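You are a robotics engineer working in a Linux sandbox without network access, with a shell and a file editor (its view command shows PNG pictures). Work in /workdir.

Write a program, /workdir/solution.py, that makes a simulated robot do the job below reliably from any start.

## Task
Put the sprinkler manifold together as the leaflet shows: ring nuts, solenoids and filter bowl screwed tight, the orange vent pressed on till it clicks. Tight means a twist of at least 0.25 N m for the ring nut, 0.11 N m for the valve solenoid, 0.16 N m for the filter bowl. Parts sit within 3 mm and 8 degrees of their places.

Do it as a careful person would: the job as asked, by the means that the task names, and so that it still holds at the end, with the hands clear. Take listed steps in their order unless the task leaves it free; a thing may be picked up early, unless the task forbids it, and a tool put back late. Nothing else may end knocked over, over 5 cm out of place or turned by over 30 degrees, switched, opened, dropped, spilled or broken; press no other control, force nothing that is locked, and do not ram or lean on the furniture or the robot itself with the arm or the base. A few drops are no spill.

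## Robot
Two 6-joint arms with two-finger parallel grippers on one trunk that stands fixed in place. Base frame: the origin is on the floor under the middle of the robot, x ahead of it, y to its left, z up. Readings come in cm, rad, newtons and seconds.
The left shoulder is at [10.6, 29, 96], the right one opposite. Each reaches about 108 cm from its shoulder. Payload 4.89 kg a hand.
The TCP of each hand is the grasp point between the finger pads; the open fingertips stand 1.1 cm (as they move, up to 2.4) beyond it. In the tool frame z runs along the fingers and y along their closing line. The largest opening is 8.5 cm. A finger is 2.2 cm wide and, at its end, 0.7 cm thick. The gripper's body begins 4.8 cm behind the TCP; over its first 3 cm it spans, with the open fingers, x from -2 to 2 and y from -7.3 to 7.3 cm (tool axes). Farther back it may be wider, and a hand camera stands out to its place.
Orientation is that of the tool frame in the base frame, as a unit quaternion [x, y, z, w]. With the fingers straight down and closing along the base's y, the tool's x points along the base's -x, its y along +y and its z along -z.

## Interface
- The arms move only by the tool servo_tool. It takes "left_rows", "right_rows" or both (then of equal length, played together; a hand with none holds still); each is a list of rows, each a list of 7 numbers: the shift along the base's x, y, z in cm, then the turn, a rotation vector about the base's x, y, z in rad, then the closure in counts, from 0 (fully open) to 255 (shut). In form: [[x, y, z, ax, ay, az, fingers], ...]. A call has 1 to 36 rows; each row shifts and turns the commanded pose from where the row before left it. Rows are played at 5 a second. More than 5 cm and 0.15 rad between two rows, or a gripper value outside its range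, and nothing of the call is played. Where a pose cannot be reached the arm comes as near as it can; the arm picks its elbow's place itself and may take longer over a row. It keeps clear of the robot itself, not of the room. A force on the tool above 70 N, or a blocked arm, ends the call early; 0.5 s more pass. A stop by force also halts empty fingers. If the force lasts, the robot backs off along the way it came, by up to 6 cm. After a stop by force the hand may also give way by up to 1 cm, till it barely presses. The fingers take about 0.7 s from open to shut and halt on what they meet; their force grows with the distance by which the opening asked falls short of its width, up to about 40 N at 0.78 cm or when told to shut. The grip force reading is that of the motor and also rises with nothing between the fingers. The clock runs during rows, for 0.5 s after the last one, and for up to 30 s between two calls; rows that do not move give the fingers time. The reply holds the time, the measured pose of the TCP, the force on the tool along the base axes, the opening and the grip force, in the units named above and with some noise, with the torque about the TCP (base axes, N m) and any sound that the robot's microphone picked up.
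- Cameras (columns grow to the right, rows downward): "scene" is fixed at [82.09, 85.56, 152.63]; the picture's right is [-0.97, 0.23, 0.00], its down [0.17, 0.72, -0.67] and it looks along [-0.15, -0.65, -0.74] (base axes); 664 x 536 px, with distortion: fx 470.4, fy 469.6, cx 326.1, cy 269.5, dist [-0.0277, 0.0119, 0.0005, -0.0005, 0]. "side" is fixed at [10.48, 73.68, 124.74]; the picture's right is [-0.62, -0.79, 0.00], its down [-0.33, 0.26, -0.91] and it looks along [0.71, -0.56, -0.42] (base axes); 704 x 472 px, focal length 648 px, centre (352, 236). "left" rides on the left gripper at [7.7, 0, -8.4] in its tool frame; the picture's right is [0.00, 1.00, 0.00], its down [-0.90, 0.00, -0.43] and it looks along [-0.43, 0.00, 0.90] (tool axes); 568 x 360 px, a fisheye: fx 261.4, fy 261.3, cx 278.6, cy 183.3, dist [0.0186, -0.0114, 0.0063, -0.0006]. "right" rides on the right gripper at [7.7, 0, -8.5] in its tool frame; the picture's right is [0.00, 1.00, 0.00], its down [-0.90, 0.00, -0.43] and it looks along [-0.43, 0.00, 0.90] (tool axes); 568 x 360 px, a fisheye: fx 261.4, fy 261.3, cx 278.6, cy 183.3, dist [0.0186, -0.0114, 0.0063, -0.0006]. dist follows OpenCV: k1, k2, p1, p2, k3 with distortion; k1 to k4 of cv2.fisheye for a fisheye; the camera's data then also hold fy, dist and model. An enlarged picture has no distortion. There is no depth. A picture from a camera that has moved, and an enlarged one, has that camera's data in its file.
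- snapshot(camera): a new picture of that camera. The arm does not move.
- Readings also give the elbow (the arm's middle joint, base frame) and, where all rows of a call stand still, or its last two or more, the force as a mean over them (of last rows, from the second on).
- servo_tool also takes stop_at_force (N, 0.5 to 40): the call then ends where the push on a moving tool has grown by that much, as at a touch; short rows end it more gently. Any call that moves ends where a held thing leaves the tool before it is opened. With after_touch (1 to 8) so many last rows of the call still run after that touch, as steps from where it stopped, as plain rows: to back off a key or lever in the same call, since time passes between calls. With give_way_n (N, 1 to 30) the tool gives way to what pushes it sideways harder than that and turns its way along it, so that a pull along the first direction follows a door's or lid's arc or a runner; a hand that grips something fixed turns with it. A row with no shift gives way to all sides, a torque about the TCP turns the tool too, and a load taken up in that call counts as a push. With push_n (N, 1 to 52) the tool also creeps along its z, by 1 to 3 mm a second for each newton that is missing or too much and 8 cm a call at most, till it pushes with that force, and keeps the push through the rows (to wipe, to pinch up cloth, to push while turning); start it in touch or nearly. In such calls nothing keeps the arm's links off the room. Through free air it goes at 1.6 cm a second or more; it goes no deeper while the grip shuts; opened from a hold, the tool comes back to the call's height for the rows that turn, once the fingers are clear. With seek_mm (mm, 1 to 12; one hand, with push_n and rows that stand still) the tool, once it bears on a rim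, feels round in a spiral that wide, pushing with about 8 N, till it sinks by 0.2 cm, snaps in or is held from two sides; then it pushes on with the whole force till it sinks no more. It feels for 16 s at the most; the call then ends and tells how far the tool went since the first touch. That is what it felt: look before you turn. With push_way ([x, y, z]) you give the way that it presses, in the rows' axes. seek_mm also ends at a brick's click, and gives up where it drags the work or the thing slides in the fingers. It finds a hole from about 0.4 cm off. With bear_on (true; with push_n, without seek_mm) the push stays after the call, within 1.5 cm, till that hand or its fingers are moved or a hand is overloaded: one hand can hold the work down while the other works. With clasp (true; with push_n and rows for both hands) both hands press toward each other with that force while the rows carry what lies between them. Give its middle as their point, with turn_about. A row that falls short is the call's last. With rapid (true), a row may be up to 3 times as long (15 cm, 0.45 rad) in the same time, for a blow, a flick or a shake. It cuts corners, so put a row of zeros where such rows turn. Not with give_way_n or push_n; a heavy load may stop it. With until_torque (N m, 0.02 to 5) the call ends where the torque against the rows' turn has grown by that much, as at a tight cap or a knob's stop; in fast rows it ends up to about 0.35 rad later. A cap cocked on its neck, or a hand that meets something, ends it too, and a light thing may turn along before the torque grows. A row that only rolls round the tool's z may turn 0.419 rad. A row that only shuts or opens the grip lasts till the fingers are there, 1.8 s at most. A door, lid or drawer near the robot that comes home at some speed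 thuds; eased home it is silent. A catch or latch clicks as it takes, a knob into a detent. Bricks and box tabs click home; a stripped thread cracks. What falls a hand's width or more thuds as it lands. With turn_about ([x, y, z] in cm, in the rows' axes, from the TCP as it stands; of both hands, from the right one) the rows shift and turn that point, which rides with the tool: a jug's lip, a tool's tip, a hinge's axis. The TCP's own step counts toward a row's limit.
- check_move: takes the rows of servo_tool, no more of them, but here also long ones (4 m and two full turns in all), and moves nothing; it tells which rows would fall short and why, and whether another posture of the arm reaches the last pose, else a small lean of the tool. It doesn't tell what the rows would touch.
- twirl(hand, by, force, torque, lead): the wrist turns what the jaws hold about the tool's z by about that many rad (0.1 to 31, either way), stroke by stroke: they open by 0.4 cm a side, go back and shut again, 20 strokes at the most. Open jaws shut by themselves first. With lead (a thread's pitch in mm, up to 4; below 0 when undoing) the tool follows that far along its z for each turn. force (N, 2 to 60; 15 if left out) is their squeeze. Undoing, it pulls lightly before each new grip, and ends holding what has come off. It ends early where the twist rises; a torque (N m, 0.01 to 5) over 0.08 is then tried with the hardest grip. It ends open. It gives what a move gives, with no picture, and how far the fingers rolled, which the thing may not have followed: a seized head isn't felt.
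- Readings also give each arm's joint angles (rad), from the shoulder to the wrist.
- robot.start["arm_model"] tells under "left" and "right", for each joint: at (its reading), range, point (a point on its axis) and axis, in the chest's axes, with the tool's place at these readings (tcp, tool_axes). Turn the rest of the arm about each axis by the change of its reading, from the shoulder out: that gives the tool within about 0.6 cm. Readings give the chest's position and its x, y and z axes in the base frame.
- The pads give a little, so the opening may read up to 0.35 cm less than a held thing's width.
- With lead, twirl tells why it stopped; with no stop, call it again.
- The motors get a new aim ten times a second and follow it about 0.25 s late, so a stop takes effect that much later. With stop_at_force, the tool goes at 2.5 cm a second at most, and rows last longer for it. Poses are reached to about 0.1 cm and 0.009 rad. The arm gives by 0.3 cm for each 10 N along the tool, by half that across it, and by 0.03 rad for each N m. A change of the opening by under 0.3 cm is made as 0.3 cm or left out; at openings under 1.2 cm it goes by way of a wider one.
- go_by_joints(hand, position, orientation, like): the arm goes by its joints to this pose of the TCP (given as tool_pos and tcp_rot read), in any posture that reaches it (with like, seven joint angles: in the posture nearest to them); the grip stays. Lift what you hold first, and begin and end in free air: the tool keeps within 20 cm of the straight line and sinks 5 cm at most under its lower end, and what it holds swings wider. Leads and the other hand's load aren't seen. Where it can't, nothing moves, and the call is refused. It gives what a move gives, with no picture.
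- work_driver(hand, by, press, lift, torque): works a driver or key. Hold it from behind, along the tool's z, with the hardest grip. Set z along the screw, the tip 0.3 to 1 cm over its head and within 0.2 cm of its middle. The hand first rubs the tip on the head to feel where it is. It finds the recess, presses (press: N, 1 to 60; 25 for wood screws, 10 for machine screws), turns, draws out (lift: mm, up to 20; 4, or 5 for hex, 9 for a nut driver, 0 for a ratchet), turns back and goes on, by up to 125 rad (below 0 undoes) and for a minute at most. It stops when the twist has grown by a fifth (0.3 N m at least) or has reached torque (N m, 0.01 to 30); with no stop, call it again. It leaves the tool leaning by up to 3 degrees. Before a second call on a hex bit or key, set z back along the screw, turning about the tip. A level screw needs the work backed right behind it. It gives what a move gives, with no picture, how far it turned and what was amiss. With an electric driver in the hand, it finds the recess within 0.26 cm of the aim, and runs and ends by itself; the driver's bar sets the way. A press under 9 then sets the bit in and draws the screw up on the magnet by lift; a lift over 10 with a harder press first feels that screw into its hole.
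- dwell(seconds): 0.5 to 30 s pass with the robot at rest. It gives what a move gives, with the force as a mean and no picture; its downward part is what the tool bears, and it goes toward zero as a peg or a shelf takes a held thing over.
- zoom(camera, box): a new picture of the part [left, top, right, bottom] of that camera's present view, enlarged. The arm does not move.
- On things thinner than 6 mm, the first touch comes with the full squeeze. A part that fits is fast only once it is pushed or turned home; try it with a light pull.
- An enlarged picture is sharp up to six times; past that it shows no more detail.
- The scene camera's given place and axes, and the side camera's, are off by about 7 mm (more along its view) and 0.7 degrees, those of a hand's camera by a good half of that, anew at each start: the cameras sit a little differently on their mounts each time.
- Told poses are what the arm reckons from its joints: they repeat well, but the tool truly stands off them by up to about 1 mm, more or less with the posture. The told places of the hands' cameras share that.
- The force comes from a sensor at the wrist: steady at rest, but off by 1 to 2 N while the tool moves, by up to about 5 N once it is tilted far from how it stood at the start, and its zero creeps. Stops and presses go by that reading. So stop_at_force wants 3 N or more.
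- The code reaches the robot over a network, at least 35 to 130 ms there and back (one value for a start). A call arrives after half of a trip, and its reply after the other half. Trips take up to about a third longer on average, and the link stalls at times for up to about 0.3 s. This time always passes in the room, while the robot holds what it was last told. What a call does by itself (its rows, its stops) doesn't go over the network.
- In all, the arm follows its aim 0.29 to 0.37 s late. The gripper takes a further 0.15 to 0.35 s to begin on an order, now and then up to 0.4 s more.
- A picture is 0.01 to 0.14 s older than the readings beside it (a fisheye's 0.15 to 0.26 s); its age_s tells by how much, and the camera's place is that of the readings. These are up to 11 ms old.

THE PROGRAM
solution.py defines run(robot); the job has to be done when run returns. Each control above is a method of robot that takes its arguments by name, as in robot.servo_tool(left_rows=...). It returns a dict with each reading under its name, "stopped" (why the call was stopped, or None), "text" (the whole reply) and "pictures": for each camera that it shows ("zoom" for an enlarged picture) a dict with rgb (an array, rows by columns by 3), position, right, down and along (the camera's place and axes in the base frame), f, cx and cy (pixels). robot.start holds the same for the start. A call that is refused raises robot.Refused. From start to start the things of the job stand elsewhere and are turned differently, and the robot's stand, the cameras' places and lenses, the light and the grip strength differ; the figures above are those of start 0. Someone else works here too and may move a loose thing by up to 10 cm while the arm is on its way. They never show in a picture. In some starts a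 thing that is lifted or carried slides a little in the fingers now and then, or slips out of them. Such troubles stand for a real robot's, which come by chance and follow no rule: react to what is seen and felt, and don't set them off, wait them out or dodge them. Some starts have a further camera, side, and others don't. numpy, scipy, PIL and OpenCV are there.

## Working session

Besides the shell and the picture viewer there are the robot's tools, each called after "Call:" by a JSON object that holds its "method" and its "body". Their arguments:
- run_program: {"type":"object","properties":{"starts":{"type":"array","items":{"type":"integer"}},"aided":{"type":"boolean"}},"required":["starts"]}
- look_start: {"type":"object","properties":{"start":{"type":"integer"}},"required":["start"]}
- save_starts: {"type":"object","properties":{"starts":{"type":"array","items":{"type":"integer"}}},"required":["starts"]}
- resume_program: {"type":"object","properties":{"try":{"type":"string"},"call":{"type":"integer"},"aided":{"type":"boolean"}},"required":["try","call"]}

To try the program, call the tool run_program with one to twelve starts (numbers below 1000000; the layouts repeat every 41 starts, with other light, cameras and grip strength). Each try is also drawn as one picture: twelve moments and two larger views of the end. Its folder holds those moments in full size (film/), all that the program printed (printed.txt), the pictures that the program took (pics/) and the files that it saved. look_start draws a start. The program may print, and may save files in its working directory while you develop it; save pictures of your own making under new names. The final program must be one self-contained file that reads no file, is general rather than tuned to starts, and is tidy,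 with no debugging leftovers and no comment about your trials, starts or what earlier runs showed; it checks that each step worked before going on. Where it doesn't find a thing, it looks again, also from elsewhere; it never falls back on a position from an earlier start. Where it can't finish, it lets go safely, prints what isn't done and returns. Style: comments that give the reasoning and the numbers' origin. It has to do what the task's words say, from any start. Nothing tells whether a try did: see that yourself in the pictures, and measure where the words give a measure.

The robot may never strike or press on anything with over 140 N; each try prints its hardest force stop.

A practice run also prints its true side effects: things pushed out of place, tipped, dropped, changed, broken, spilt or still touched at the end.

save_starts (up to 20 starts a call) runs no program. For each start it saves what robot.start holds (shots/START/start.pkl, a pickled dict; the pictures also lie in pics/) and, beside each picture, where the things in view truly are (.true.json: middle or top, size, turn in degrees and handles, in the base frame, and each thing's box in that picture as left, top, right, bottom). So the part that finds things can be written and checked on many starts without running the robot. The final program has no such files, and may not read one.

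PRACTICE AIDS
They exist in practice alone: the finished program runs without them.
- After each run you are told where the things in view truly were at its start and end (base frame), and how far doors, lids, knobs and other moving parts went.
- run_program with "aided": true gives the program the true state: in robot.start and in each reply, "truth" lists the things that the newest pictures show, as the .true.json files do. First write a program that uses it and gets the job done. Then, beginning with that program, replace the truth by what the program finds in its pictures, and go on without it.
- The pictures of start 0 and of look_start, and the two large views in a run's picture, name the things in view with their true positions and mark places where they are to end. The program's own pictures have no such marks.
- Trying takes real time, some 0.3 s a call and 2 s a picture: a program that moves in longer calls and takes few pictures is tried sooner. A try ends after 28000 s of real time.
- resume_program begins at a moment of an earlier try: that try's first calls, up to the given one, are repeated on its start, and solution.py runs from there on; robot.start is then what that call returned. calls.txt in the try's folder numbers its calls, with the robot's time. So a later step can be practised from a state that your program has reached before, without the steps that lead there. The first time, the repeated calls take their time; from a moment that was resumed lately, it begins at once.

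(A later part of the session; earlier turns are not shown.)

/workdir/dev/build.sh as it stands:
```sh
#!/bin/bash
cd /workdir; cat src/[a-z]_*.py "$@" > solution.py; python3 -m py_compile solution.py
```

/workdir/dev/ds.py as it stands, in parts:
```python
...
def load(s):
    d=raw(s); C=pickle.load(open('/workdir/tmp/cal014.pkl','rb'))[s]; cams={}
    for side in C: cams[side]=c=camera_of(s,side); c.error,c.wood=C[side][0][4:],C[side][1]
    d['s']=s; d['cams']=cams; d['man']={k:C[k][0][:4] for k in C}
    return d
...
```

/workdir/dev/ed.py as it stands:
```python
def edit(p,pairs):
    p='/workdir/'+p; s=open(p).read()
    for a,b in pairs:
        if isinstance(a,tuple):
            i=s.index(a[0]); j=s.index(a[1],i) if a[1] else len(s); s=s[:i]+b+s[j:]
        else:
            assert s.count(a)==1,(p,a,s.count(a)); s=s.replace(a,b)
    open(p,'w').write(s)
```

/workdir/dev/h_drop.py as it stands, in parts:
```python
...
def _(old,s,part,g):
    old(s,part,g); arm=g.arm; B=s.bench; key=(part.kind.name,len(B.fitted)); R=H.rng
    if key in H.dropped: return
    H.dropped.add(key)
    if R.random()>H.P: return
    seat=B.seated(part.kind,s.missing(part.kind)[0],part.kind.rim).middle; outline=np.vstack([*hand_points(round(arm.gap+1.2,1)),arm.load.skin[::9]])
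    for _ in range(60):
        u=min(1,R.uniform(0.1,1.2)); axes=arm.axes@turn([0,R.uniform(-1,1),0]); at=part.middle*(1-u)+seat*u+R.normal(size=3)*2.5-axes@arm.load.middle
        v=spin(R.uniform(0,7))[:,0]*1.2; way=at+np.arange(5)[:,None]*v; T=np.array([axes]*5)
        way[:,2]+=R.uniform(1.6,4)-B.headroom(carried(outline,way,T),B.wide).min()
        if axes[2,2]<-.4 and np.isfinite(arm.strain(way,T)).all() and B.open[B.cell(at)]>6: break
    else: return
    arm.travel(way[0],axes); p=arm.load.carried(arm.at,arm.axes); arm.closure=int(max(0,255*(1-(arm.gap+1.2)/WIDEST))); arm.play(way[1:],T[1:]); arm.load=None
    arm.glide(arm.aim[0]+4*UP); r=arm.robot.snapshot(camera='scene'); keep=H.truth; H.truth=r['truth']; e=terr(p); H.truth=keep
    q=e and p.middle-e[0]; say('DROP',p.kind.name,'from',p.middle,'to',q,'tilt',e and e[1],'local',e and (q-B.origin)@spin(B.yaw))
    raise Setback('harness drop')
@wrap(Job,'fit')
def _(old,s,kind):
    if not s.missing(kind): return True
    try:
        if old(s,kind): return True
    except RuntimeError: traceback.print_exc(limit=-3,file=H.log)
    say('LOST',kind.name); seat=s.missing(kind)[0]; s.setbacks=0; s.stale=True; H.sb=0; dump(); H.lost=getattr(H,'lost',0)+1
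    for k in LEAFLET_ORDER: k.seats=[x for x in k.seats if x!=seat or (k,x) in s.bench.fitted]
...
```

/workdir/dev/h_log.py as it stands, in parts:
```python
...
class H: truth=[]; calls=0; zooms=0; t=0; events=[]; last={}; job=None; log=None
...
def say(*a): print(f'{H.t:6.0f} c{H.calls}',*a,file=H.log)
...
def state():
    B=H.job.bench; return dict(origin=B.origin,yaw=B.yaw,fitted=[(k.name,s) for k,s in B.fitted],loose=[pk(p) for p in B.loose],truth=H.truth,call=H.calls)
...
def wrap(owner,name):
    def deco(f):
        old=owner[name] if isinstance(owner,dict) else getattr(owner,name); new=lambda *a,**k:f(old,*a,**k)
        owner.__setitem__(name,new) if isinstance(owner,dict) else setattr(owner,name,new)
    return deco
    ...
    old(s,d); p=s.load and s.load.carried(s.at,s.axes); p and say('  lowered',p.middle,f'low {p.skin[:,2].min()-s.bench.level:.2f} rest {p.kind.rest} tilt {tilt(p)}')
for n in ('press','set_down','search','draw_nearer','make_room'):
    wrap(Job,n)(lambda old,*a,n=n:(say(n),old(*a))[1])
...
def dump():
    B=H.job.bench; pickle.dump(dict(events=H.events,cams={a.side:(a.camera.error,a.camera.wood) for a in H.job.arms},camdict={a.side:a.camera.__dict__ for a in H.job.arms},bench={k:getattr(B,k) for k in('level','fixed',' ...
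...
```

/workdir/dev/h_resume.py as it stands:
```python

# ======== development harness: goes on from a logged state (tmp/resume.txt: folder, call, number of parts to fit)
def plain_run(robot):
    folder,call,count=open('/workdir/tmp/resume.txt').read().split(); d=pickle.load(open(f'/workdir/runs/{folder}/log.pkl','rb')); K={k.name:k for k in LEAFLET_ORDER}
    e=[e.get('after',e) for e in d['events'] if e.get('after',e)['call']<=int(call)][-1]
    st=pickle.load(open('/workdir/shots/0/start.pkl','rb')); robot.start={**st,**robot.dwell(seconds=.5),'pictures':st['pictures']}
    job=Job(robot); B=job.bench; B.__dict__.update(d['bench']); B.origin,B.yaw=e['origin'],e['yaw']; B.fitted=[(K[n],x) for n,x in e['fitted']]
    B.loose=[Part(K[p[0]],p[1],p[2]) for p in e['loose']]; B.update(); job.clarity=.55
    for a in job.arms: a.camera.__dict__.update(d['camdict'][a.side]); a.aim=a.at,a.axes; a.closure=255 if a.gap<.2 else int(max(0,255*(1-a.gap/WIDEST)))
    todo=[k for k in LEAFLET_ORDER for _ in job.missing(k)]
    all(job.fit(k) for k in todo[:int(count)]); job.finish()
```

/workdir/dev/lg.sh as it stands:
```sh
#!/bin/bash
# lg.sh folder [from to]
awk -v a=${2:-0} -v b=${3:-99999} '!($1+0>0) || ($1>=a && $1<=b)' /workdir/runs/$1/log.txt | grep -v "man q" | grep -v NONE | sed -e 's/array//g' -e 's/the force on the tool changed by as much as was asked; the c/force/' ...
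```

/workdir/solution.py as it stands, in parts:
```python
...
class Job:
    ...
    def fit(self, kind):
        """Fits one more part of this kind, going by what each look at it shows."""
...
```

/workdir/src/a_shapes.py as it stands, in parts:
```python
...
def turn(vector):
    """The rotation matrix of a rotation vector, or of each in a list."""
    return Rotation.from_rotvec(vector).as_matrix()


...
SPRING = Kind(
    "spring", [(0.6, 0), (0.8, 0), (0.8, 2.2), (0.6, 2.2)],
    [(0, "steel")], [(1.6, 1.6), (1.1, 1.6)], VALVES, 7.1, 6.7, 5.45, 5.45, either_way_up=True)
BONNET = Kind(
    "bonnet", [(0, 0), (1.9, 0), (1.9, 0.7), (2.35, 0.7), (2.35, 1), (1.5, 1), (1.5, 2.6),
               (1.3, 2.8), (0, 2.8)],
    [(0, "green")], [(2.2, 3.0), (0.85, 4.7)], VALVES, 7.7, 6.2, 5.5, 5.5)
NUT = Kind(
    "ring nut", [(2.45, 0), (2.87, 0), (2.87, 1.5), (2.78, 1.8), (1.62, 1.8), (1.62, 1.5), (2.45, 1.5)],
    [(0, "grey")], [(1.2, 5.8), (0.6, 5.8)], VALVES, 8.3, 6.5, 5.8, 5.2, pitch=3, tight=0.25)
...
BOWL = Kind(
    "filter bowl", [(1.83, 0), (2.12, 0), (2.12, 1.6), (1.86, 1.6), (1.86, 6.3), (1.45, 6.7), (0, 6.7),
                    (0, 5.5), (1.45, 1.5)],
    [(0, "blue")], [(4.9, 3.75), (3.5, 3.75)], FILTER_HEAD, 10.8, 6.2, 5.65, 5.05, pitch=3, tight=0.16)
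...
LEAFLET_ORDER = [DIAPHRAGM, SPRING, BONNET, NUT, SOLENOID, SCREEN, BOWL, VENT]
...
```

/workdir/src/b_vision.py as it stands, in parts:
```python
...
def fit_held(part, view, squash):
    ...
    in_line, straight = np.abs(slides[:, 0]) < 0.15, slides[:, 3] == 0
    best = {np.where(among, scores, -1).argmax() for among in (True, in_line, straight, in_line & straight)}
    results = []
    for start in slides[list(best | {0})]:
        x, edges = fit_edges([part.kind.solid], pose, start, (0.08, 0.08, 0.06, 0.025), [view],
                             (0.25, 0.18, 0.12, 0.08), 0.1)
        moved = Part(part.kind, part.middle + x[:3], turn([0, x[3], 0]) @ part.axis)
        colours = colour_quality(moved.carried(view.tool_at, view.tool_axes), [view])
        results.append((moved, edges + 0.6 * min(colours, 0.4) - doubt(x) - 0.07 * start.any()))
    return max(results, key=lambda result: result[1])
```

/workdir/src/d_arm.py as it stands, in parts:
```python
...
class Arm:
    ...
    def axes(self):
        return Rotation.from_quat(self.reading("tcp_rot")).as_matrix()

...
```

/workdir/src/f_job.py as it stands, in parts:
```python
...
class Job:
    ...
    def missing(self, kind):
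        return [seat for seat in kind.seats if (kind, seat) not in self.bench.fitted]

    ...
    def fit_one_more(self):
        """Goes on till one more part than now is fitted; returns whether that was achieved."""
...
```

```bash
cd /workdir; python3 - <<'E'
import sys; sys.path.insert(0,'dev')
from ed import edit
edit('dev/h_log.py',[("""@wrap(Job,'fit')
def _(old,s,kind):
    H.events.append(dict(e='fit',kind=kind.name,**state())); say('=====',kind.name); r=old(s,kind); dump(); return r""","""@wrap(Job,'fit_one_more')
def _(old,s):
    kind=next(filter(s.missing,LEAFLET_ORDER)); H.events.append(dict(e='fit',kind=kind.name,**state())); say('=====',kind.name); r=old(s); dump(); return r"""),
("'draw_nearer','make_room')","'draw_nearer','make_room','recheck')")])
edit('dev/h_resume.py',[("job.fit(k) for k","job.fit_one_more() for k")])
edit('dev/h_drop.py',[("""@wrap(Job,'fit')
def _(old,s,kind):
    if not s.missing(kind): return True
    try:
        if old(s,kind): return True
    except RuntimeError: traceback.print_exc(limit=-3,file=H.log)
""","""@wrap(Job,'fit_one_more')
def _(old,s):
    if not any(map(s.missing,LEAFLET_ORDER)): return True
    try:
        if old(s): return True
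    except RuntimeError: traceback.print_exc(limit=-3,file=H.log)
    kind=next(filter(s.missing,LEAFLET_ORDER))
""")])
s=open('dev/h_drop.py').read()
s=s.replace("H.P=0.5","H.P=0.7").replace("    if key in H.dropped: return\n","    if key in H.dropped or not g.for_seat or part.kind not in (SPRING,BONNET,NUT,BOWL): return\n")
s=s.replace("u=min(1,R.uniform(0.1,1.2)); axes=arm.axes@turn([0,R.uniform(-1,1),0]); at=part.middle*(1-u)+seat*u+R.normal(size=3)*2.5-axes@arm.load.middle","axes=arm.axes@turn([0,R.uniform(-.3,.3),0]); at=seat+R.normal(size=3)*1.3-axes@arm.load.middle").replace("[:,0]*1.2; way","[:,0]*0.4; way").replace("R.uniform(1.6,4)","R.uniform(2.8,3.5)")
open('dev/h_knock.py','w').write(s)
E
cat > dev/endcheck.py <<'E'
"""True end heights from the runs' folders."""
import sys,glob,os
print(os.listdir(sorted(glob.glob(f'/workdir/runs/{sys.argv[1]}_*'))[0]))
E
python3 dev/endcheck.py 032; awk 'length>120' src/*.py; dev/build.sh dev/h_log.py dev/h_knock.py; cd dev; time OMP_NUM_THREADS=1 python3 t_held.py 27 32 | cut -c1-150;  python3 - <<'E'
import pickle,numpy as np
A={(a['run'],a['start'],a['n']):a for a in pickle.load(open('/workdir/tmp/held0.pkl','rb'))}; B=pickle.load(open('/workdir/tmp/held.pkl','rb'))
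for b in B:
    a=A[b['run'],b['start'],b['n']]
    if np.linalg.norm(a['new']-b['new'])>0.12: print('chg',a['run'],a['start'],a['kind'],a['n'],a['new'].round(2),b['new'].round(2),round(a['turn']),round(b['turn']))
E
```

```text
['log.txt', 'film', 'calls.txt', 'solution.py', 'printed.txt', 'pics', 'log.pkl', 'film.png']
596
27 84 spring 54 slide [-0.03  0.01 -0.09] old [-0.05 -0.01 -0.57] new [-0.05 -0.01 -0.57] m0.84 c0.43 c0 0.63 turn 0
27 84 spring 56 slide [-0.05  0.05 -0.56] old [-0.05  0.04 -0.56] new [-0.05  0.04 -0.56] m0.87 c0.36 c0 0.35 turn 0
27 85 filter bowl 177 slide [-0.28  0.04  0.19] old [-0.16  0.04  0.36] new [-0.16  0.04  0.36] m0.63 c0.58 c0 0.56 turn 0
27 85 filter bowl 184 slide [0.18 0.13 0.77] old [ 0.16  0.13 -0.04] new [ 0.16  0.13 -0.04] m0.85 c0.88 c0 0.56 turn 0
27 86 air vent 212 slide [ 0.51 -0.13  1.38] old [ 0.51 -0.13  1.38] new [-0.1  -0.13  0.25] m0.83 c0.89 c0 -0.13 turn 1
27 86 air vent 214 slide [ 0.42 -0.17  1.35] old [ 0.42 -0.17  1.35] new [-0.18 -0.17  0.24] m0.76 c0.92 c0 -0.12 turn 1
27 86 air vent 216 slide [ 0.39 -0.13  1.31] old [ 0.39 -0.13  1.31] new [-0.19 -0.13  0.35] m0.76 c0.95 c0 -0.07 turn 7
27 86 air vent 218 slide [ 0.37 -0.12  1.35] old [ 0.37 -0.12  1.35] new [-0.22 -0.13  0.31] m0.69 c0.92 c0 -0.11 turn 4
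27 88 bonnet 74 slide [ 0.03 -0.07  0.57] old [ 0.02 -0.07 -0.04] new [ 0.02 -0.07 -0.04] m0.87 c0.81 c0 0.60 turn 0
27 89 spring 49 slide [-0.07  0.15 -0.17] old [-0.04  0.16 -0.16] new [-0.04  0.16 -0.16] m0.62 c0.30 c0 0.38 turn 0
27 90 diaphragm 33 slide [ 0.09 -0.06  0.08] old [ 0.08 -0.05  0.08] new [ 0.08 -0.05  0.08] m0.57 c-0.02 c0 0.00 turn 0
32 123 filter bowl 181 slide [ 0.86 -0.17  0.74] old [-0.15 -0.18  0.27] new [-0.15 -0.18  0.27] m0.71 c0.74 c0 0.49 turn 6
32 123 filter bowl 198 slide [-0.11  0.19  2.1 ] old [-0.1   0.2   2.09] new [-0.12  0.16  0.08] m0.66 c0.75 c0 0.12 turn 0
32 123 filter bowl 200 slide [-0.16  0.1   2.05] old [-0.37  0.09  0.52] new [-0.19  0.08  0.06] m0.70 c0.78 c0 0.24 turn 0
32 123 filter bowl 202 slide [-0.29  0.09  0.52] old [-0.3   0.09  0.52] new [-0.3   0.09  0.52] m0.98 c0.63 c0 0.63 turn 0
32 123 filter bowl 204 slide [-0.34  0.13  0.48] old [-0.33  0.11  0.48] new [-0.33  0.11  0.48] m1.02 c0.63 c0 0.63 turn 1
32 148 spring 54 slide [ 0.31 -0.16 -0.36] old [ 0.31 -0.17 -0.36] new [ 0.31 -0.17 -0.36] m1.11 c0.60 c0 0.62 turn 0
32 150 solenoid 144 slide [ 0.02 -0.27  1.66] old [ 0.05 -0.29  1.27] new [ 0.05 -0.29  1.27] m0.55 c0.04 c0 -0.14 turn 31
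32 150 solenoid 146 slide [ 0.05 -0.2   1.26] old [ 0.06 -0.22  1.27] new [ 0.06 -0.22  1.27] m0.72 c-0.03 c0 -0.03 turn 0
chg 32 123 solenoid 131 [-0.2   0.05  0.25] [-0.12  0.06  0.14] 1 0
chg 32 171 solenoid 155 [ 0.03 -0.03  0.16] [ 0.08 -0.03  0.02] 0 0
real	2m9.468s
user	3m59.986s
sys	0m4.790s
```

```bash
cd /workdir; sed -i 's/edges + 0.6 \* min(colours, 0.4) - doubt(x)/edges + 0.85 * min(colours, 0.4) - doubt(x)/' src/b_vision.py; cd dev; time OMP_NUM_THREADS=1 python3 t_held.py 27 28 29 32 | cut -c1-150 | grep -E "solenoid|diaphragm";  python3 - <<'E'
import pickle,numpy as np
A={(a['run'],a['start'],a['n']):a for a in pickle.load(open('/workdir/tmp/held0.pkl','rb'))}; B=pickle.load(open('/workdir/tmp/held.pkl','rb'))
for b in B:
    a=A[b['run'],b['start'],b['n']]
    if np.linalg.norm(a['new']-b['new'])>0.12: print('chg',a['run'],a['start'],a['kind'],a['n'],a['new'].round(2),b['new'].round(2),round(a['turn']),round(b['turn']))
E
cd ..; dev/build.sh dev/h_log.py dev/h_knock.py
```

```text
27 87 solenoid 112 slide [0.08 0.13 0.22] old [0.09 0.13 0.2 ] new [0.09 0.13 0.2 ] m0.61 c-0.30 c0 -0.28 turn 0
27 90 diaphragm 33 slide [ 0.09 -0.06  0.08] old [ 0.08 -0.05  0.08] new [ 0.08 -0.05  0.08] m0.55 c-0.02 c0 0.00 turn 0
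29 104 diaphragm 23 slide [-0.16  0.08  0.24] old [-0.18  0.1  -0.08] new [-0.18  0.1  -0.08] m0.56 c-0.04 c0 0.09 turn 0
29 105 solenoid 133 slide [ 0.22 -0.1  -0.13] old [ 0.23 -0.11  0.12] new [ 0.23 -0.11  0.12] m0.66 c-0.12 c0 0.01 turn 0
32 126 solenoid 148 slide [ 0.1  -0.03  0.07] old [ 0.11 -0.03  0.06] new [ 0.11 -0.03  0.06] m0.56 c-0.29 c0 -0.27 turn 0
32 149 solenoid 150 slide [ 0.08 -0.02  0.08] old [0.05 0.01 0.07] new [0.05 0.01 0.07] m0.61 c-0.22 c0 -0.24 turn 0
32 150 solenoid 144 slide [ 0.02 -0.27  1.66] old [ 0.05 -0.29  1.27] new [ 0.01 -0.29 -0.1 ] m0.64 c0.57 c0 -0.14 turn 0
32 150 solenoid 146 slide [ 0.05 -0.2   1.26] old [ 0.06 -0.22  1.27] new [ 0.06 -0.22  1.27] m0.74 c-0.03 c0 -0.03 turn 0
chg 27 87 spring 43 [ 0.16 -0.02 -0.08] [ 0.09 -0.03  0.05] 0 0
chg 27 89 diaphragm 39 [ 0.09  0.15 -0.11] [0.03 0.14 0.02] 0 0
chg 28 91 spring 53 [ 0.24 -0.17  0.07] [ 0.26 -0.18 -0.08] 0 0
chg 28 94 solenoid 135 [-0.04  0.07  0.06] [-0.1   0.06  0.2 ] 0 0
chg 29 105 diaphragm 23 [ 0.02 -0.1   0.13] [ 0.05 -0.06  0.26] 0 0
chg 29 105 spring 54 [-0.05 -0.08 -0.15] [-0.08 -0.08  0.07] 0 4
chg 29 99 diaphragm 33 [-0.06  0.19  0.08] [-0.13  0.2   0.21] 0 0
chg 32 123 spring 67 [0.04 0.11 0.08] [ 0.06  0.1  -0.31] 0 0
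chg 32 123 solenoid 131 [-0.2   0.05  0.25] [-0.12  0.06  0.14] 1 0
chg 32 150 solenoid 144 [ 0.05 -0.29  1.27] [ 0.01 -0.29 -0.1 ] 31 0
chg 32 171 solenoid 155 [ 0.03 -0.03  0.16] [ 0.08 -0.03  0.02] 0 0
real	4m20.601s
user	8m18.882s
sys	0m7.472s
```

Call:
{"method": "run_program", "body": {"starts": [164,166,169,174,180,185], "aided": true}}

```text
start 164: the program ran to its end; ended at 2610 s after 1250 calls; force stops 0; side effects: valves bowl on the floor; picture: runs/033_start164/film.png
truly, at the start (base frame, cm): sprinkler manifold middle [76.1, 17.9, 77.5], turned -91.0 degrees; valve diaphragm middle [79.9, 38.9, 76.2], turned 171.0 degrees; bonnet spring middle [78.1, 59.8, 74.8], turned 179.0 degrees; valve bonnet middle [69.9, 53.6, 76.2], turned 18.0 degrees; valve diaphragm middle [94.7, 41.5, 76.2], turned -52.0 degrees; bonnet spring middle [97.0, 46.5, 75.1], turned -147.0 degrees; valve bonnet middle [83.6, 51.7, 76.6], turned 16.0 degrees; filter screen middle [87.4, 57.4, 78.1], turned -55.0 degrees; ring nut middle [76.0, -10.9, 76.1], turned 27.0 degrees; valve solenoid middle [87.2, -11.5, 76.5], turned 1.0 degrees; ring nut middle [76.6, -20.7, 76.1], turned 82.0 degrees; valve solenoid middle [85.2, -0.5, 76.5], turned 85.0 degrees; filter bowl middle [91.0, -16.2, 78.5], turned -89.0 degrees; air vent middle [93.7, -8.3, 76.8], turned 97.0 degrees; parts board middle [83.0, 46.5, 75.0], turned -90.0 degrees; parts board middle [82.6, -10.8, 75.0], turned -89.0 degrees
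truly, at the end (base frame, cm): sprinkler manifold middle [76.0, 17.9, 77.5], turned -91.0 degrees; valve diaphragm middle [73.6, 17.9, 80.1], turned 141.0 degrees; bonnet spring middle [73.5, 17.9, 80.6], turned 16.0 degrees; valve bonnet middle [73.6, 17.9, 80.9], turned -31.0 degrees; valve diaphragm middle [73.4, 8.9, 80.1], turned -82.0 degrees; bonnet spring middle [71.1, 20.5, 76.8], turned -80.0 degrees; valve bonnet middle [83.6, 51.7, 76.6], turned 16.0 degrees; filter screen middle [73.9, 26.9, 81.9], turned -78.0 degrees; ring nut middle [80.6, 22.2, 76.9], turned -50.0 degrees; valve solenoid middle [80.2, 17.8, 81.4], turned -25.0 degrees; ring nut middle [73.6, 17.9, 80.1], turned 135.0 degrees; valve solenoid middle [80.0, 8.8, 81.4], turned -84.0 degrees; filter bowl middle [28.3, 29.8, 2.0], turned -142.0 degrees; air vent middle [80.4, 26.8, 80.6], turned 22.0 degrees
fitted 9

start 166: the program ran to its end; ended at 3412 s after 1515 calls; force stops 0; side effects: none; picture: runs/033_start166/film.png
truly, at the start (base frame, cm): sprinkler manifold middle [78.3, 19.0, 77.5], turned -18.0 degrees; valve diaphragm middle [76.8, 39.3, 76.2], turned -90.0 degrees; bonnet spring middle [81.2, 49.9, 76.3], turned 162.0 degrees; valve bonnet middle [72.8, 51.9, 76.6], turned -135.0 degrees; valve diaphragm middle [90.0, 35.9, 76.2], turned 101.0 degrees; bonnet spring middle [94.9, 41.0, 76.3], turned 179.0 degrees; valve bonnet middle [94.8, 59.1, 76.0], turned 170.0 degrees; filter screen middle [82.8, 56.7, 78.1], turned -180.0 degrees; ring nut middle [74.7, 1.3, 75.8], turned -28.0 degrees; valve solenoid middle [76.6, -6.2, 76.5], turned -64.0 degrees; ring nut middle [74.9, -21.8, 75.8], turned 81.0 degrees; valve solenoid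 middle [86.4, 5.2, 75.3], turned -118.0 degrees; filter bowl middle [95.4, -14.7, 77.2], turned 96.0 degrees; air vent middle [92.7, -7.0, 76.8], turned 44.0 degrees; parts board middle [84.0, -10.0, 75.0], turned -84.0 degrees
truly, at the end (base frame, cm): sprinkler manifold middle [78.5, 19.4, 77.5], turned -18.0 degrees; valve diaphragm middle [77.8, 17.2, 80.1], turned -119.0 degrees; bonnet spring middle [77.9, 17.2, 80.6], turned -110.0 degrees; valve bonnet middle [77.8, 17.2, 80.9], turned -179.0 degrees; valve diaphragm middle [86.3, 14.3, 80.1], turned 86.0 degrees; bonnet spring middle [86.3, 14.3, 80.6], turned 119.0 degrees; valve bonnet middle [86.3, 14.3, 80.9], turned -85.0 degrees; filter screen middle [69.3, 19.9, 81.9], turned 93.0 degrees; ring nut middle [77.8, 17.1, 80.1], turned 166.0 degrees; valve solenoid middle [88.4, 20.6, 81.4], turned -9.0 degrees; ring nut middle [86.3, 14.3, 80.1], turned -67.0 degrees; valve solenoid middle [79.9, 23.4, 81.4], turned 65.0 degrees; filter bowl middle [69.2, 20.0, 82.4], turned 37.0 degrees; air vent middle [71.3, 26.2, 80.6], turned 105.0 degrees
fitted 13

start 169: the program ran to its end; ended at 2592 s after 1163 calls; force stops 0; side effects: none; picture: runs/033_start169/film.png
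truly, at the start (base frame, cm): sprinkler manifold middle [81.5, 18.1, 77.5], turned -88.0 degrees; valve diaphragm middle [71.6, 37.8, 76.2], turned 89.0 degrees; bonnet spring middle [78.7, 44.0, 76.3], turned 109.0 degrees; valve bonnet middle [88.1, 51.1, 76.6], turned 137.0 degrees; valve diaphragm middle [91.3, 42.4, 76.2], turned -176.0 degrees; bonnet spring middle [97.2, 43.6, 75.1], turned 152.0 degrees; valve bonnet middle [88.0, 59.4, 76.0], turned -109.0 degrees; filter screen middle [81.3, 61.2, 76.9], turned -131.0 degrees; ring nut middle [80.0, -2.1, 76.1], turned -173.0 degrees; valve solenoid middle [86.0, -3.2, 76.5], turned 35.0 degrees; ring nut middle [80.1, -20.6, 76.1], turned 28.0 degrees; valve solenoid middle [69.6, -17.1, 75.3], turned -177.0 degrees; filter bowl middle [100.4, -17.7, 76.6], turned 25.0 degrees; air vent middle [93.5, -10.3, 76.8], turned -108.0 degrees; parts board middle [82.2, 46.5, 75.0], turned -88.0 degrees
truly, at the end (base frame, cm): sprinkler manifold middle [81.2, 18.1, 77.5], turned -92.0 degrees; valve diaphragm middle [78.9, 18.1, 80.1], turned 55.0 degrees; bonnet spring middle [78.8, 18.1, 80.6], turned 111.0 degrees; valve bonnet middle [78.8, 18.1, 80.9], turned 123.0 degrees; valve diaphragm middle [78.6, 9.2, 80.1], turned 148.0 degrees; bonnet spring middle [78.6, 9.2, 80.6], turned -167.0 degrees; valve bonnet middle [78.6, 9.2, 80.9], turned 6.0 degrees; filter screen middle [79.1, 27.2, 81.9], turned -161.0 degrees; ring nut middle [78.8, 18.2, 80.1], turned 108.0 degrees; valve solenoid middle [85.2, 9.0, 81.4], turned 169.0 degrees; ring nut middle [78.6, 9.2, 80.1], turned -21.0 degrees; valve solenoid middle [85.4, 18.0, 81.4], turned 99.0 degrees; filter bowl middle [79.1, 27.2, 82.4],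 turned -135.0 degrees; air vent middle [85.7, 27.0, 80.6], turned -78.0 degrees
fitted 13

start 174: the program ran to its end; ended at 2642 s after 1196 calls; force stops 0; side effects: none; picture: runs/033_start174/film.png
truly, at the start (base frame, cm): sprinkler manifold middle [80.6, 19.8, 77.5], turned -30.0 degrees; valve diaphragm middle [70.0, 45.9, 75.8], turned 85.0 degrees; bonnet spring middle [80.7, 43.2, 76.3], turned 88.0 degrees; valve bonnet middle [77.4, 58.6, 76.2], turned 73.0 degrees; valve diaphragm middle [93.6, 39.8, 76.2], turned -98.0 degrees; bonnet spring middle [98.8, 44.6, 75.1], turned -166.0 degrees; valve bonnet middle [92.0, 58.8, 76.1], turned 82.0 degrees; filter screen middle [85.3, 55.3, 78.1], turned -49.0 degrees; ring nut middle [75.8, -5.5, 76.1], turned -88.0 degrees; valve solenoid middle [75.4, 3.0, 75.3], turned 122.0 degrees; ring nut middle [78.5, -15.5, 76.1], turned -88.0 degrees; valve solenoid middle [84.3, -13.3, 76.6], turned 88.0 degrees; filter bowl middle [94.9, -18.0, 77.0], turned 96.0 degrees; air vent middle [91.2, -0.9, 76.8], turned 107.0 degrees; parts board middle [83.4, -10.9, 75.0], turned -88.0 degrees; parts board middle [83.0, 46.5, 75.0], turned -90.0 degrees
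truly, at the end (base frame, cm): sprinkler manifold middle [80.4, 19.6, 77.5], turned -32.0 degrees; valve diaphragm middle [79.2, 17.6, 80.1], turned 52.0 degrees; bonnet spring middle [79.1, 17.6, 80.6], turned 56.0 degrees; valve bonnet middle [79.0, 17.5, 80.9], turned 101.0 degrees; valve diaphragm middle [86.7, 12.8, 80.1], turned -110.0 degrees; bonnet spring middle [86.7, 12.8, 80.6], turned 163.0 degrees; valve bonnet middle [86.7, 12.7, 80.9], turned 60.0 degrees; filter screen middle [74.6, 66.6, 75.8], turned -112.0 degrees; ring nut middle [79.1, 17.6, 80.1], turned 7.0 degrees; valve solenoid middle [82.6, 23.2, 81.4], turned 62.0 degrees; ring nut middle [86.7, 12.8, 80.1], turned 69.0 degrees; valve solenoid middle [90.2, 18.4, 81.4], turned -131.0 degrees; filter bowl middle [94.9, -18.0, 77.0], turned 96.0 degrees; air vent middle [75.0, 28.0, 80.6], turned 121.0 degrees; parts board middle [78.8, 54.6, 75.0], turned -85.0 degrees
fitted 11

start 180: the program ran to its end; ended at 2582 s after 1178 calls; force stops 0; side effects: none; picture: runs/033_start180/film.png
truly, at the start (base frame, cm): sprinkler manifold middle [82.9, 19.0, 77.5], turned -24.0 degrees; valve diaphragm middle [71.2, 38.0, 76.2], turned -34.0 degrees; bonnet spring middle [68.8, 53.2, 74.8], turned -88.0 degrees; valve bonnet middle [77.8, 49.8, 76.6], turned -104.0 degrees; valve diaphragm middle [92.0, 37.1, 76.2], turned 158.0 degrees; bonnet spring middle [98.5, 45.5, 75.1], turned -90.0 degrees; valve bonnet middle [89.6, 59.3, 76.0], turned 134.0 degrees; filter screen middle [72.6, 43.6, 78.1], turned 9.0 degrees; ring nut middle [76.8, -1.0, 76.1], turned 127.0 degrees; valve solenoid middle [83.6, -10.8, 76.5], turned -149.0 degrees; ring nut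 middle [70.0, -15.6, 75.8], turned -159.0 degrees; valve solenoid middle [86.9, -24.2, 75.3], turned -82.0 degrees; filter bowl middle [100.5, -16.7, 76.0], turned -132.0 degrees; air vent middle [93.4, 0.3, 76.8], turned 156.0 degrees; parts board middle [83.0, 46.5, 75.0], turned -90.0 degrees
truly, at the end (base frame, cm): sprinkler manifold middle [82.5, 19.0, 77.5], turned -26.0 degrees; valve diaphragm middle [81.4, 16.8, 80.1], turned -128.0 degrees; bonnet spring middle [89.5, 12.9, 80.6], turned -124.0 degrees; valve bonnet middle [81.4, 16.8, 80.9], turned -135.0 degrees; valve diaphragm middle [89.5, 12.8, 80.1], turned 144.0 degrees; bonnet spring middle [81.5, 16.7, 80.6], turned 89.0 degrees; valve bonnet middle [89.6, 12.9, 80.9], turned 86.0 degrees; filter screen middle [73.3, 20.8, 81.9], turned 71.0 degrees; ring nut middle [93.6, 3.5, 74.9], turned 102.0 degrees; valve solenoid middle [92.4, 18.8, 81.4], turned 161.0 degrees; ring nut middle [81.4, 16.8, 80.1], turned 158.0 degrees; valve solenoid middle [84.3, 22.7, 81.4], turned -18.0 degrees; filter bowl middle [73.3, 20.8, 82.4], turned 88.0 degrees; air vent middle [76.2, 26.7, 80.6], turned 73.0 degrees
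fitted 12

start 185: the program ran to its end; ended at 2339 s after 1011 calls; force stops 0; side effects: none; picture: runs/033_start185/film.png
truly, at the start (base frame, cm): sprinkler manifold middle [82.3, 28.0, 77.5], turned 175.0 degrees; valve diaphragm middle [82.2, 45.6, 76.2], turned 124.0 degrees; bonnet spring middle [82.6, 63.3, 75.1], turned -78.0 degrees; valve bonnet middle [71.2, 52.3, 76.6], turned 57.0 degrees; valve diaphragm middle [89.3, 39.8, 75.9], turned -16.0 degrees; bonnet spring middle [97.7, 45.3, 75.1], turned -51.0 degrees; valve bonnet middle [92.3, 60.4, 76.6], turned -95.0 degrees; filter screen middle [83.8, 56.5, 78.1], turned -5.0 degrees; ring nut middle [72.7, 2.3, 76.1], turned 148.0 degrees; valve solenoid middle [80.8, 1.7, 76.5], turned -158.0 degrees; ring nut middle [70.8, -12.6, 75.7], turned -104.0 degrees; valve solenoid middle [78.0, -5.7, 76.5], turned 153.0 degrees; filter bowl middle [94.3, -11.7, 77.0], turned 69.0 degrees; air vent middle [89.2, -1.9, 76.8], turned 102.0 degrees; parts board middle [83.5, -4.1, 75.0], turned -94.0 degrees; parts board middle [83.0, 51.5, 75.0], turned -90.0 degrees
truly, at the end (base frame, cm): sprinkler manifold middle [82.0, 28.0, 77.5], turned 175.0 degrees; valve diaphragm middle [82.2, 30.5, 80.1], turned 109.0 degrees; bonnet spring middle [82.1, 30.5, 80.6], turned -80.0 degrees; valve bonnet middle [73.2, 31.2, 80.9], turned -37.0 degrees; valve diaphragm middle [73.3, 31.2, 80.1], turned -95.0 degrees; bonnet spring middle [73.3, 31.1, 80.6], turned 120.0 degrees; valve bonnet middle [82.3, 30.5, 80.9], turned -110.0 degrees; filter screen middle [91.3, 29.7, 81.9], turned -20.0 degrees; ring nut middle [82.2, 30.4, 80.1], turned 156.0 degrees; valve solenoid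 middle [72.7, 24.6, 81.4], turned 154.0 degrees; ring nut middle [73.3, 31.2, 80.1], turned 127.0 degrees; valve solenoid middle [81.7, 23.9, 81.4], turned -128.0 degrees; filter bowl middle [91.2, 29.7, 82.4], turned -7.0 degrees; air vent middle [90.7, 23.2, 80.6], turned -169.0 degrees
fitted 13
```

```bash
cd /workdir; for d in runs/033_start*; do echo "== ${d##*start} $(tail -1 $d/log.txt)"; grep -E "SETBACK|Traceback|ROUGH|make_room|draw_nearer|cocked': True|KEPT|thud|DROP|LOST|recheck" $d/log.txt | grep -v "harness drop" | sed -e 's/  */ /g' -e 's/from \[[^]]*\] to \[[^]]*\]//' | cut -c1-100; done
```

```text
== 164   2610 c1250 end; cpu 533 MB 354 1 2 fitted 9
 254 c119 DROP spring  tilt 90 local [-2.37 -5.16 2.84]
 331 c154 make_room
 362 c169 make_room
 391 c183 pick left ROUGH hand tilt 41 held [ 0.8 -0. 2.19] lean -90 w1.6
 412 c191 !!!!! SETBACK the fingers did not close on what they were meant to
 521 c245 recheck
 895 c420 !!!!! SETBACK no spring is to be seen
 1138 c540 !!!!! SETBACK no spring is to be seen
Traceback (most recent call last):
Traceback (most recent call last):
== 166   3412 c1515 end; cpu 584 MB 360 1 2 fitted 13
 254 c116 DROP spring  tilt 90 local [ 1.93 -6.26 2.92]
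 353 c163 recheck
 669 c300 make_room
 701 c315 make_room
 735 c330 make_room
 767 c345 pick left ROUGH hand tilt 15 held [0.8 0. 2.16] lean -90 w2.8
 785 c353 !!!!! SETBACK the part slipped out of the fingers
 868 c389 make_room
 936 c418 load e0.28 KEPT d [0. 0. 0.] turned 0.0 tilt 0 err(tool) (array([-0.05, -0.04, 0.32]), 166
 960 c431 recheck
 1012 c461 DROP spring  tilt 0 local [-0.01 -2.47 6.7 ]
 1083 c491 recheck
 1186 c551 DROP bonnet  tilt 0 local [10.19 14.03 1.51]
 1260 c586 recheck
 1434 c676 DROP ring nut  tilt 42 local [-0.95 -1.82 7.27]
 1546 c723 recheck
 1775 c811 DROP ring nut  tilt 7 local [9.06 1.86 7.21]
 1892 c863 recheck
 2112 c943 !!!!! SETBACK the part slipped out of the fingers
 2180 c979 recheck
 2818 c1251 DROP filter bowl  tilt 93 local [-5.79 3.1 4.01]
 2872 c1281 pick left ROUGH hand tilt 15 held [-0.8 0.14 1.19] lean -60 w7.6
 2919 c1302 recheck
== 169   2592 c1163 end; cpu 418 MB 352 1 2 fitted 13
 247 c116 DROP spring  tilt 90 local [ 9.24 -17.29 0.85]
 326 c151 recheck
 486 c236 DROP spring  tilt 0 local [-0.06 -2.53 6.63]
 561 c266 recheck
 725 c351 DROP bonnet  tilt 0 local [ 0.06 -2.57 6.96]
 787 c380 recheck
 844 c411 DROP bonnet  tilt 0 local [ 0.06 -2.57 6.97]
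 903 c440 recheck
 1008 c500 DROP ring nut  tilt 44 local [ 0.52 -3.57 7.25]
 1110 c545 recheck
 1147 c567 !!!!! SETBACK the ring nut is not where it was
 1225 c603 recheck
 1442 c688 DROP ring nut  tilt 43 local [ 8.4 -1.6 7.22]
 1545 c735 recheck
== 174   2642 c1196 end; cpu 471 MB 351 1 2 fitted 11
 417 c206 DROP bonnet  tilt 0 local [-0.13 -2.49 6.88]
 502 c242 !!!!! SETBACK the fingers did not close on what they were meant to
 624 c300 recheck
 786 c381 DROP ring nut  tilt 180 local [4.49 2.96 2.9 ]
 886 c428 recheck
 1123 c522 pick left ROUGH hand tilt 22 held [ 0. -2.11 3.5 ] lean 180 w1.0
 1212 c560 !!!!! SETBACK the left arm was stopped: stopped in row 3 (left hand): the force on the to
 1218 c563 !!!!! SETBACK the left arm was stopped: stopped in row 7 (left hand): the force on the to
 1225 c566 !!!!! SETBACK the left arm was stopped: stopped in row 3 (left hand): the force on the to
 1304 c603 recheck
 1324 c615 make_room
 1456 c664 !!!!! SETBACK the ring nut does not go onto its seat
 1542 c702 recheck
 2387 c1061 !!!!! SETBACK no filter screen is to be seen
 2513 c1127 !!!!! SETBACK no filter screen is to be seen
Traceback (most recent call last):
== 180   2582 c1178 end; cpu 482 MB 353 1 2 fitted 12
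 258 c116 DROP spring  tilt 30 local [ 1.07 -1.41 7.13]
 361 c165 recheck
 732 c355 DROP ring nut  tilt 180 local [ -5.36 -13.59 0.9 ]
 806 c390 recheck
 1072 c500 DROP ring nut  tilt 0 local [ 0.07 -2.23 6.01]
 1252 c575 !!!!! SETBACK no ring nut is to be seen
 1424 c641 !!!!! SETBACK no ring nut is to be seen
Traceback (most recent call last):
== 185   2339 c1011 end; cpu 342 MB 354 1 2 fitted 13
 252 c118 DROP spring  tilt 31 local [ 1.04 -1.85 7.09]
 356 c165 recheck
 441 c214 !!!!! SETBACK the spring is not where it was
 514 c244 recheck
 567 c273 DROP spring  tilt 0 local [-0.03 -2.33 6.58]
 636 c302 recheck
 665 c320 pick left ROUGH hand tilt 57 held [0. 0. 2.94] lean 150 w1.6
 752 c356 load e0.14 KEPT d [0. 0. 0.] turned 0.0 tilt 0 err(tool) (array([0.02, 0.06, 0.49]), 1) ga
 898 c431 !!!!! SETBACK the part slipped out of the fingers
 963 c461 recheck
 1250 c579 DROP ring nut  tilt 51 local [ 9.33 -3.79 7.09]
 1358 c626 recheck
```

```bash
cd /workdir; dev/lg.sh 033_start174 786 1345; grep -n "parts " runs/033_start174/log.txt | cut -c1-160 | sed -n '1p;8,30p'
```

```text
bonnet: harness drop
bonnet: the fingers did not close on what they were meant to
 786 c381 DROP ring nut from [82.29 19.93 86.81] to [86.1 20.1 76.9] tilt 180 local [4.49 2.96 2.9 ]
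 786 c381 !!!!! SETBACK harness drop
ring nut: harness drop
 786 c381 search
 813 c398 parts ven(91,-1) bow(95,-18) nut(76,-6) scr(85,55) sol(76,3) sol(84,-13)
 886 c428 examine ring nut left OK [75.97 -5.59 76.08] tilt 0 e0.82 c0.84 err (([ 0.17, -0.09, -0.02]), 0) pic156
 886 c428 recheck
 894 c434 examine bonnet left OK [79.51 17.68 80.98] tilt 0 e0.87 c0.98 err (([ 0.11, -0.02, 0.08]), 0) seat [-0.05 -0.03 0.03] pic159
 904 c440 examine bonnet left OK [87.28 13.12 80.97] tilt 0 e0.89 c0.98 err (([0.08, 0.02, 0.07]), 0) seat [-0.02 -0.06 0.07] pic162
 915 c446 examine ring nut left OK [75.98 -5.56 76.09] tilt 0 e0.86 c0.84 err (([ 0.18, -0.06, -0.01]), 0) pic165
 915 c446 pick left SEAT hand tilt 0 held [0. 0. 1.4] lean 0 w5.8
 920 c449 pre e0.89 c0.89 d [ 0. 0.01 -0.03] err (([ 0.18, -0.06, -0.01]), 0) gap 6.92 pic168
 929 c453 load e1.19 d [0.04 0. 0.01] turned 0.2 tilt 0 err(tool) (([-0.13, 0.04, 0.05]), 0) gap 5.8 pic169
 936 c455 load e1.16 d [ 0.02 -0.02 -0. ] turned 0.2 tilt 0 err(tool) (([-0.18, -0.02, 0.08]), 1) gap 5.8 pic170
 946 c458 ~ servo {'stop_at_force': 4} force [] [79.48 17.82 82.03] F [-0.1 1.1 0.5] Mz 0.01 gap 5.8
 946 c458 lowered [79.54 17.79 80.63] low 5.75 rest 5.8 tilt 0
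 959 c467 examine ring nut left OK [79.51 17.65 80.73] tilt 0 e0.76 c0.72 err (([ 0.11, -0.05, 0.03]), 0) seat [-0. -0.01 0.6 ] pic172
 959 c467 screw {'cocked': False}
 968 c470 pre e0.87 c0.67 d [-0.02 -0.01 -0.01] err (([ 0.11, -0.05, 0.03]), 0) gap 6.92 pic175
 1025 c474 ~ twirl {'by': 15, 'force': 15, 'torque': 0.2, 'lead': 3} the twist at the wrist rose to the torque asked for ['fingers rolled: 11.816', 'strokes: 6'] [79.26 1
 1050 c487 twists -0.01* 0.06 0.38
 1058 c494 examine ring nut left OK [79.34 17.73 80.13] tilt 0 e0.82 c0.62 err (([0.14, 0.03, 0.03]), 0) seat [-0.01 0. -0.02] pic176
 1058 c494 ===== ring nut
 1058 c494 search
 1087 c510 parts ven(91,-1) bow(95,-18) scr(85,55) sol(75,3) sol(84,-13)
 1123 c522 examine ring nut left OK [86.07 20. 76.79] tilt 178 e0.65 c0.44 err (([ 0.17, -0. , -0.11]), 180) pic189
 1123 c522 pick left ROUGH hand tilt 22 held [ 0. -2.11 3.5 ] lean 180 w1.0
 1134 c526 pre e0.75 c0.48 d [ 0. 0.02 -0. ] err (([ 0.17, -0. , -0.11]), 180) gap 1.56 pic192
 1143 c531 load e0.53 d [-0.02 -0.02 -0.81] turned 3.4 tilt 178 err(tool) (([-0.13, 0.41, 0.02]), 160) gap 0.64 pic193
 1143 c531 set_down
 1160 c536 ~ servo {'stop_at_force': 4} force [] [72.72 39.39 78.8 ] F [ 0.1 2.7 -0.8] Mz -0.3 gap 0.6
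 1160 c536 lowered [76.02 40. 78.01] low 1.10 rest 5.8 tilt 100
 1184 c547 examine ring nut left OK [78.6 38.62 77.39] tilt 35 e0.30 c0.43 err (([0. , 0.22, 1.29]), 180) pic194
 1184 c547 pick left SEAT hand tilt 35 held [0. 0. 1.] lean 0 w5.8
 1192 c551 pre e0.36 c0.20 d [ 0.04 -0.03 0.01] err (([0. , 0.22, 1.29]), 180) gap 6.92 pic197
 1200 c555 load e0.52 d [ 0.01 -0.03 0.01] turned 0.4 tilt 36 err(tool) (([ 0.53, -0.04, -1.26]), 180) gap 5.64 pic198
 1208 c558 load e0.66 d [ 0.02 -0.02 0.02] turned 0.3 tilt 0 err(tool) (([ 0.6 , 0.02, -1.23]), 144) gap 5.64 pic199
 1212 c560 ~ servo {'stop_at_force': 8} force [] [87. 13.14 86.88] F [ 0.1 0.6 -0.1] Mz -0.02 gap 5.64
 1212 c560 !!!!! SETBACK the left arm was stopped: stopped in row 3 (left hand): forceommanded pose now lies on the row's line, as far along as the tool got
ring nut: the left arm was stopped: stopped in row 3 (left hand): forceommanded pose now lies on the row's line, as far along as the tool got
 1212 c560 set_down
 1217 c562 ~ servo {'stop_at_force': 10} force [] [91.88 29.15 78.46] F [-0.3 0.5 0.6] Mz -0.01 gap 5.64
 1218 c563 !!!!! SETBACK the left arm was stopped: stopped in row 7 (left hand): forceommanded pose now lies on the row's line, as far along as the tool got
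ring nut: the left arm was stopped: stopped in row 7 (left hand): forceommanded pose now lies on the row's line, as far along as the tool got
 1218 c563 set_down
 1224 c565 ~ servo {'stop_at_force': 10} force [] [80.02 51.04 79.52] F [-0.1 0.5 0. ] Mz -0.02 gap 5.64
 1225 c566 !!!!! SETBACK the left arm was stopped: stopped in row 3 (left hand): forceommanded pose now lies on the row's line, as far along as the tool got
ring nut: the left arm was stopped: stopped in row 3 (left hand): forceommanded pose now lies on the row's line, as far along as the tool got
 1225 c566 set_down
 1230 c569 load e0.65 d [0.02 0.01 0.02] turned 0.4 tilt 0 err(tool) (([ 0.52, 0.04, -1.2 ]), 152) gap 5.64 pic201
 1233 c571 ~ servo {'stop_at_force': 4} force [] [86.92 40.12 78.32] F [-0.1 0.6 0.7] Mz -0.02 gap 5.64
 1233 c571 lowered [87. 40.06 77.29] low 2.40 rest 5.8 tilt 0
 1237 c573 search
 1264 c591 parts bow(95,-18) ven(92,-1) scr(81,64) nut(88,40) sol(75,3) sol(84,-13)
 1304 c603 examine ring nut left OK [87.75 40.26 75.31] tilt 0 e0.41 c0.59 err (([ 0.15, -0.04, 0.41]), 180) pic212
 1304 c603 recheck
 1312 c609 examine bonnet left OK [87. 13. 80.97] tilt 0 e0.82 c0.97 err (([0.1 , 0. , 0.07]), 0) seat [-0.03 -0.05 0.06] pic215
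 1324 c615 examine ring nut left OK [87.78 40.24 75.09] tilt 0 e0.47 c0.65 err (([ 0.18, -0.06, 0.19]), 180) pic218
 1324 c615 make_room
 1340 c620 ~ servo {'push_n': 6} None [] [87.74 40.28 76.56] F [-0.1 1. 0.1] Mz 0.0 gap 0.0
 1343 c621 ~ servo {'push_n': 6} None [] [87.84 38.06 76.41] F [-0.9 5.2 7.1] Mz -0.02 gap 0.0
ring nut: the ring nut does not go onto its seat
filter screen: no filter screen is to be seen
Traceback (most recent call last):
 File "solution.py", line 1653, in find
 raise Setback(f"no {kind.name} is to be seen")
 ~~~~~~~^^^^^^^^^^^^^^^^^^^^^^^^^^^^^^^^^
 File "solution.py", line 2078, in <lambda>
 old=owner[name] if isinstance(owner,dict) else getattr(owner,name); new=lambda *a,**k:f(old,*a,**k)
 ~^^^^^^^^^^^^
 File "solution.py", line 2139, in _
 if H.job.setbacks>=7 or H.sb>45: raise RuntimeError('harness: too many setbacks')
 ^^^^^^^^^^^^^^^^^^^^^^^^^^^^^^^^^^^^^^^^^^^^^^^^
RuntimeError: harness: too many setbacks
The manifold is put together.
3:    79 c41 parts ven(91,-1) bon(78,59) bon(92,59) bow(95,-18) dia(70,46) nut(78,-16) dia(94,40) spr(81,43) spr(99,45) scr(85,55) nut(76,-6) sol(75,3) sol(85,-
256:  1648 c755 parts ven(91,-1) nut(65,64) bow(95,-18) sol(75,3) sol(84,-13) sol(74,67)
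330:  2292 c1011 parts bow(95,-18) ven(92,-1)
335:  2333 c1033 parts ven(91,-1) bow(95,-18)
340:  2374 c1055 parts ven(91,-1) bow(95,-18)
347:  2415 c1077 parts bow(95,-18) ven(91,-1)
352:  2455 c1099 parts bow(95,-18) ven(92,-1)
357:  2499 c1121 parts ven(91,-1) bow(95,-18)
376:  2541 c1143 parts ven(91,-1)
```

```bash
cd /workdir; awk '$1>=1060 && $1<=1260' runs/033_start180/log.txt | grep -v "man q" | sed -e 's/array//g' -e 's/  */ /g' | cut -c1-150
```

```text
 1064 c496 load e1.16 d [-0. -0. -0.01] turned 0.2 tilt 0 err(tool) (([-0.01, -0.17, 0.1 ]), 0) gap 5.81 pic172
 1072 c500 DROP ring nut from [88.85 10.71 87.33] to [81.6 16.7 80.1] tilt 0 local [ 0.07 -2.23 6.01]
 1072 c500 !!!!! SETBACK harness drop
 1072 c500 search
 1098 c517 parts ven(94,-1) bow(100,-17) scr(72,44) sol(87,-24) sol(83,-11) sol(94,3)
 1127 c523 examine ring nut left NONE [86.3 13.35 81.37] tilt 99 e0.28 c-0.26 err (([ 4.7 , -3.35, 1.27]), 0) seat [-3.22 0.75 1.22] pic180
 1127 c523 search
 1157 c539 parts ven(94,-1) scr(72,44) bow(100,-17) sol(87,-24) sol(83,-11) nut(93,4)
 1183 c545 examine ring nut left NONE [88.71 9.93 80.31] tilt 115 e0.26 c-0.29 err (([-4.89, 6.43, 5.41]), 180) seat [-0.82 -2.68 0.14] pic190
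 1196 c553 examine ring nut left NONE [93.83 3.14 75.26] tilt 10 e0.28 c0.33 err (([ 0.23, -0.36, 0.36]), 180) pic193
 1196 c553 search
 1224 c569 parts ven(94,-1) bow(100,-17) scr(72,43) sol(87,-24) sol(83,-11) sol(94,3)
 1252 c575 examine ring nut left NONE [89.94 10.31 82.57] tilt 68 e0.23 c-0.24 err (([ 8.34, -6.39, 2.47]), 0) seat [ 0.41 -2.31 2.37] pic203
 1252 c575 !!!!! SETBACK no ring nut is to be seen
 1252 c575 search
```

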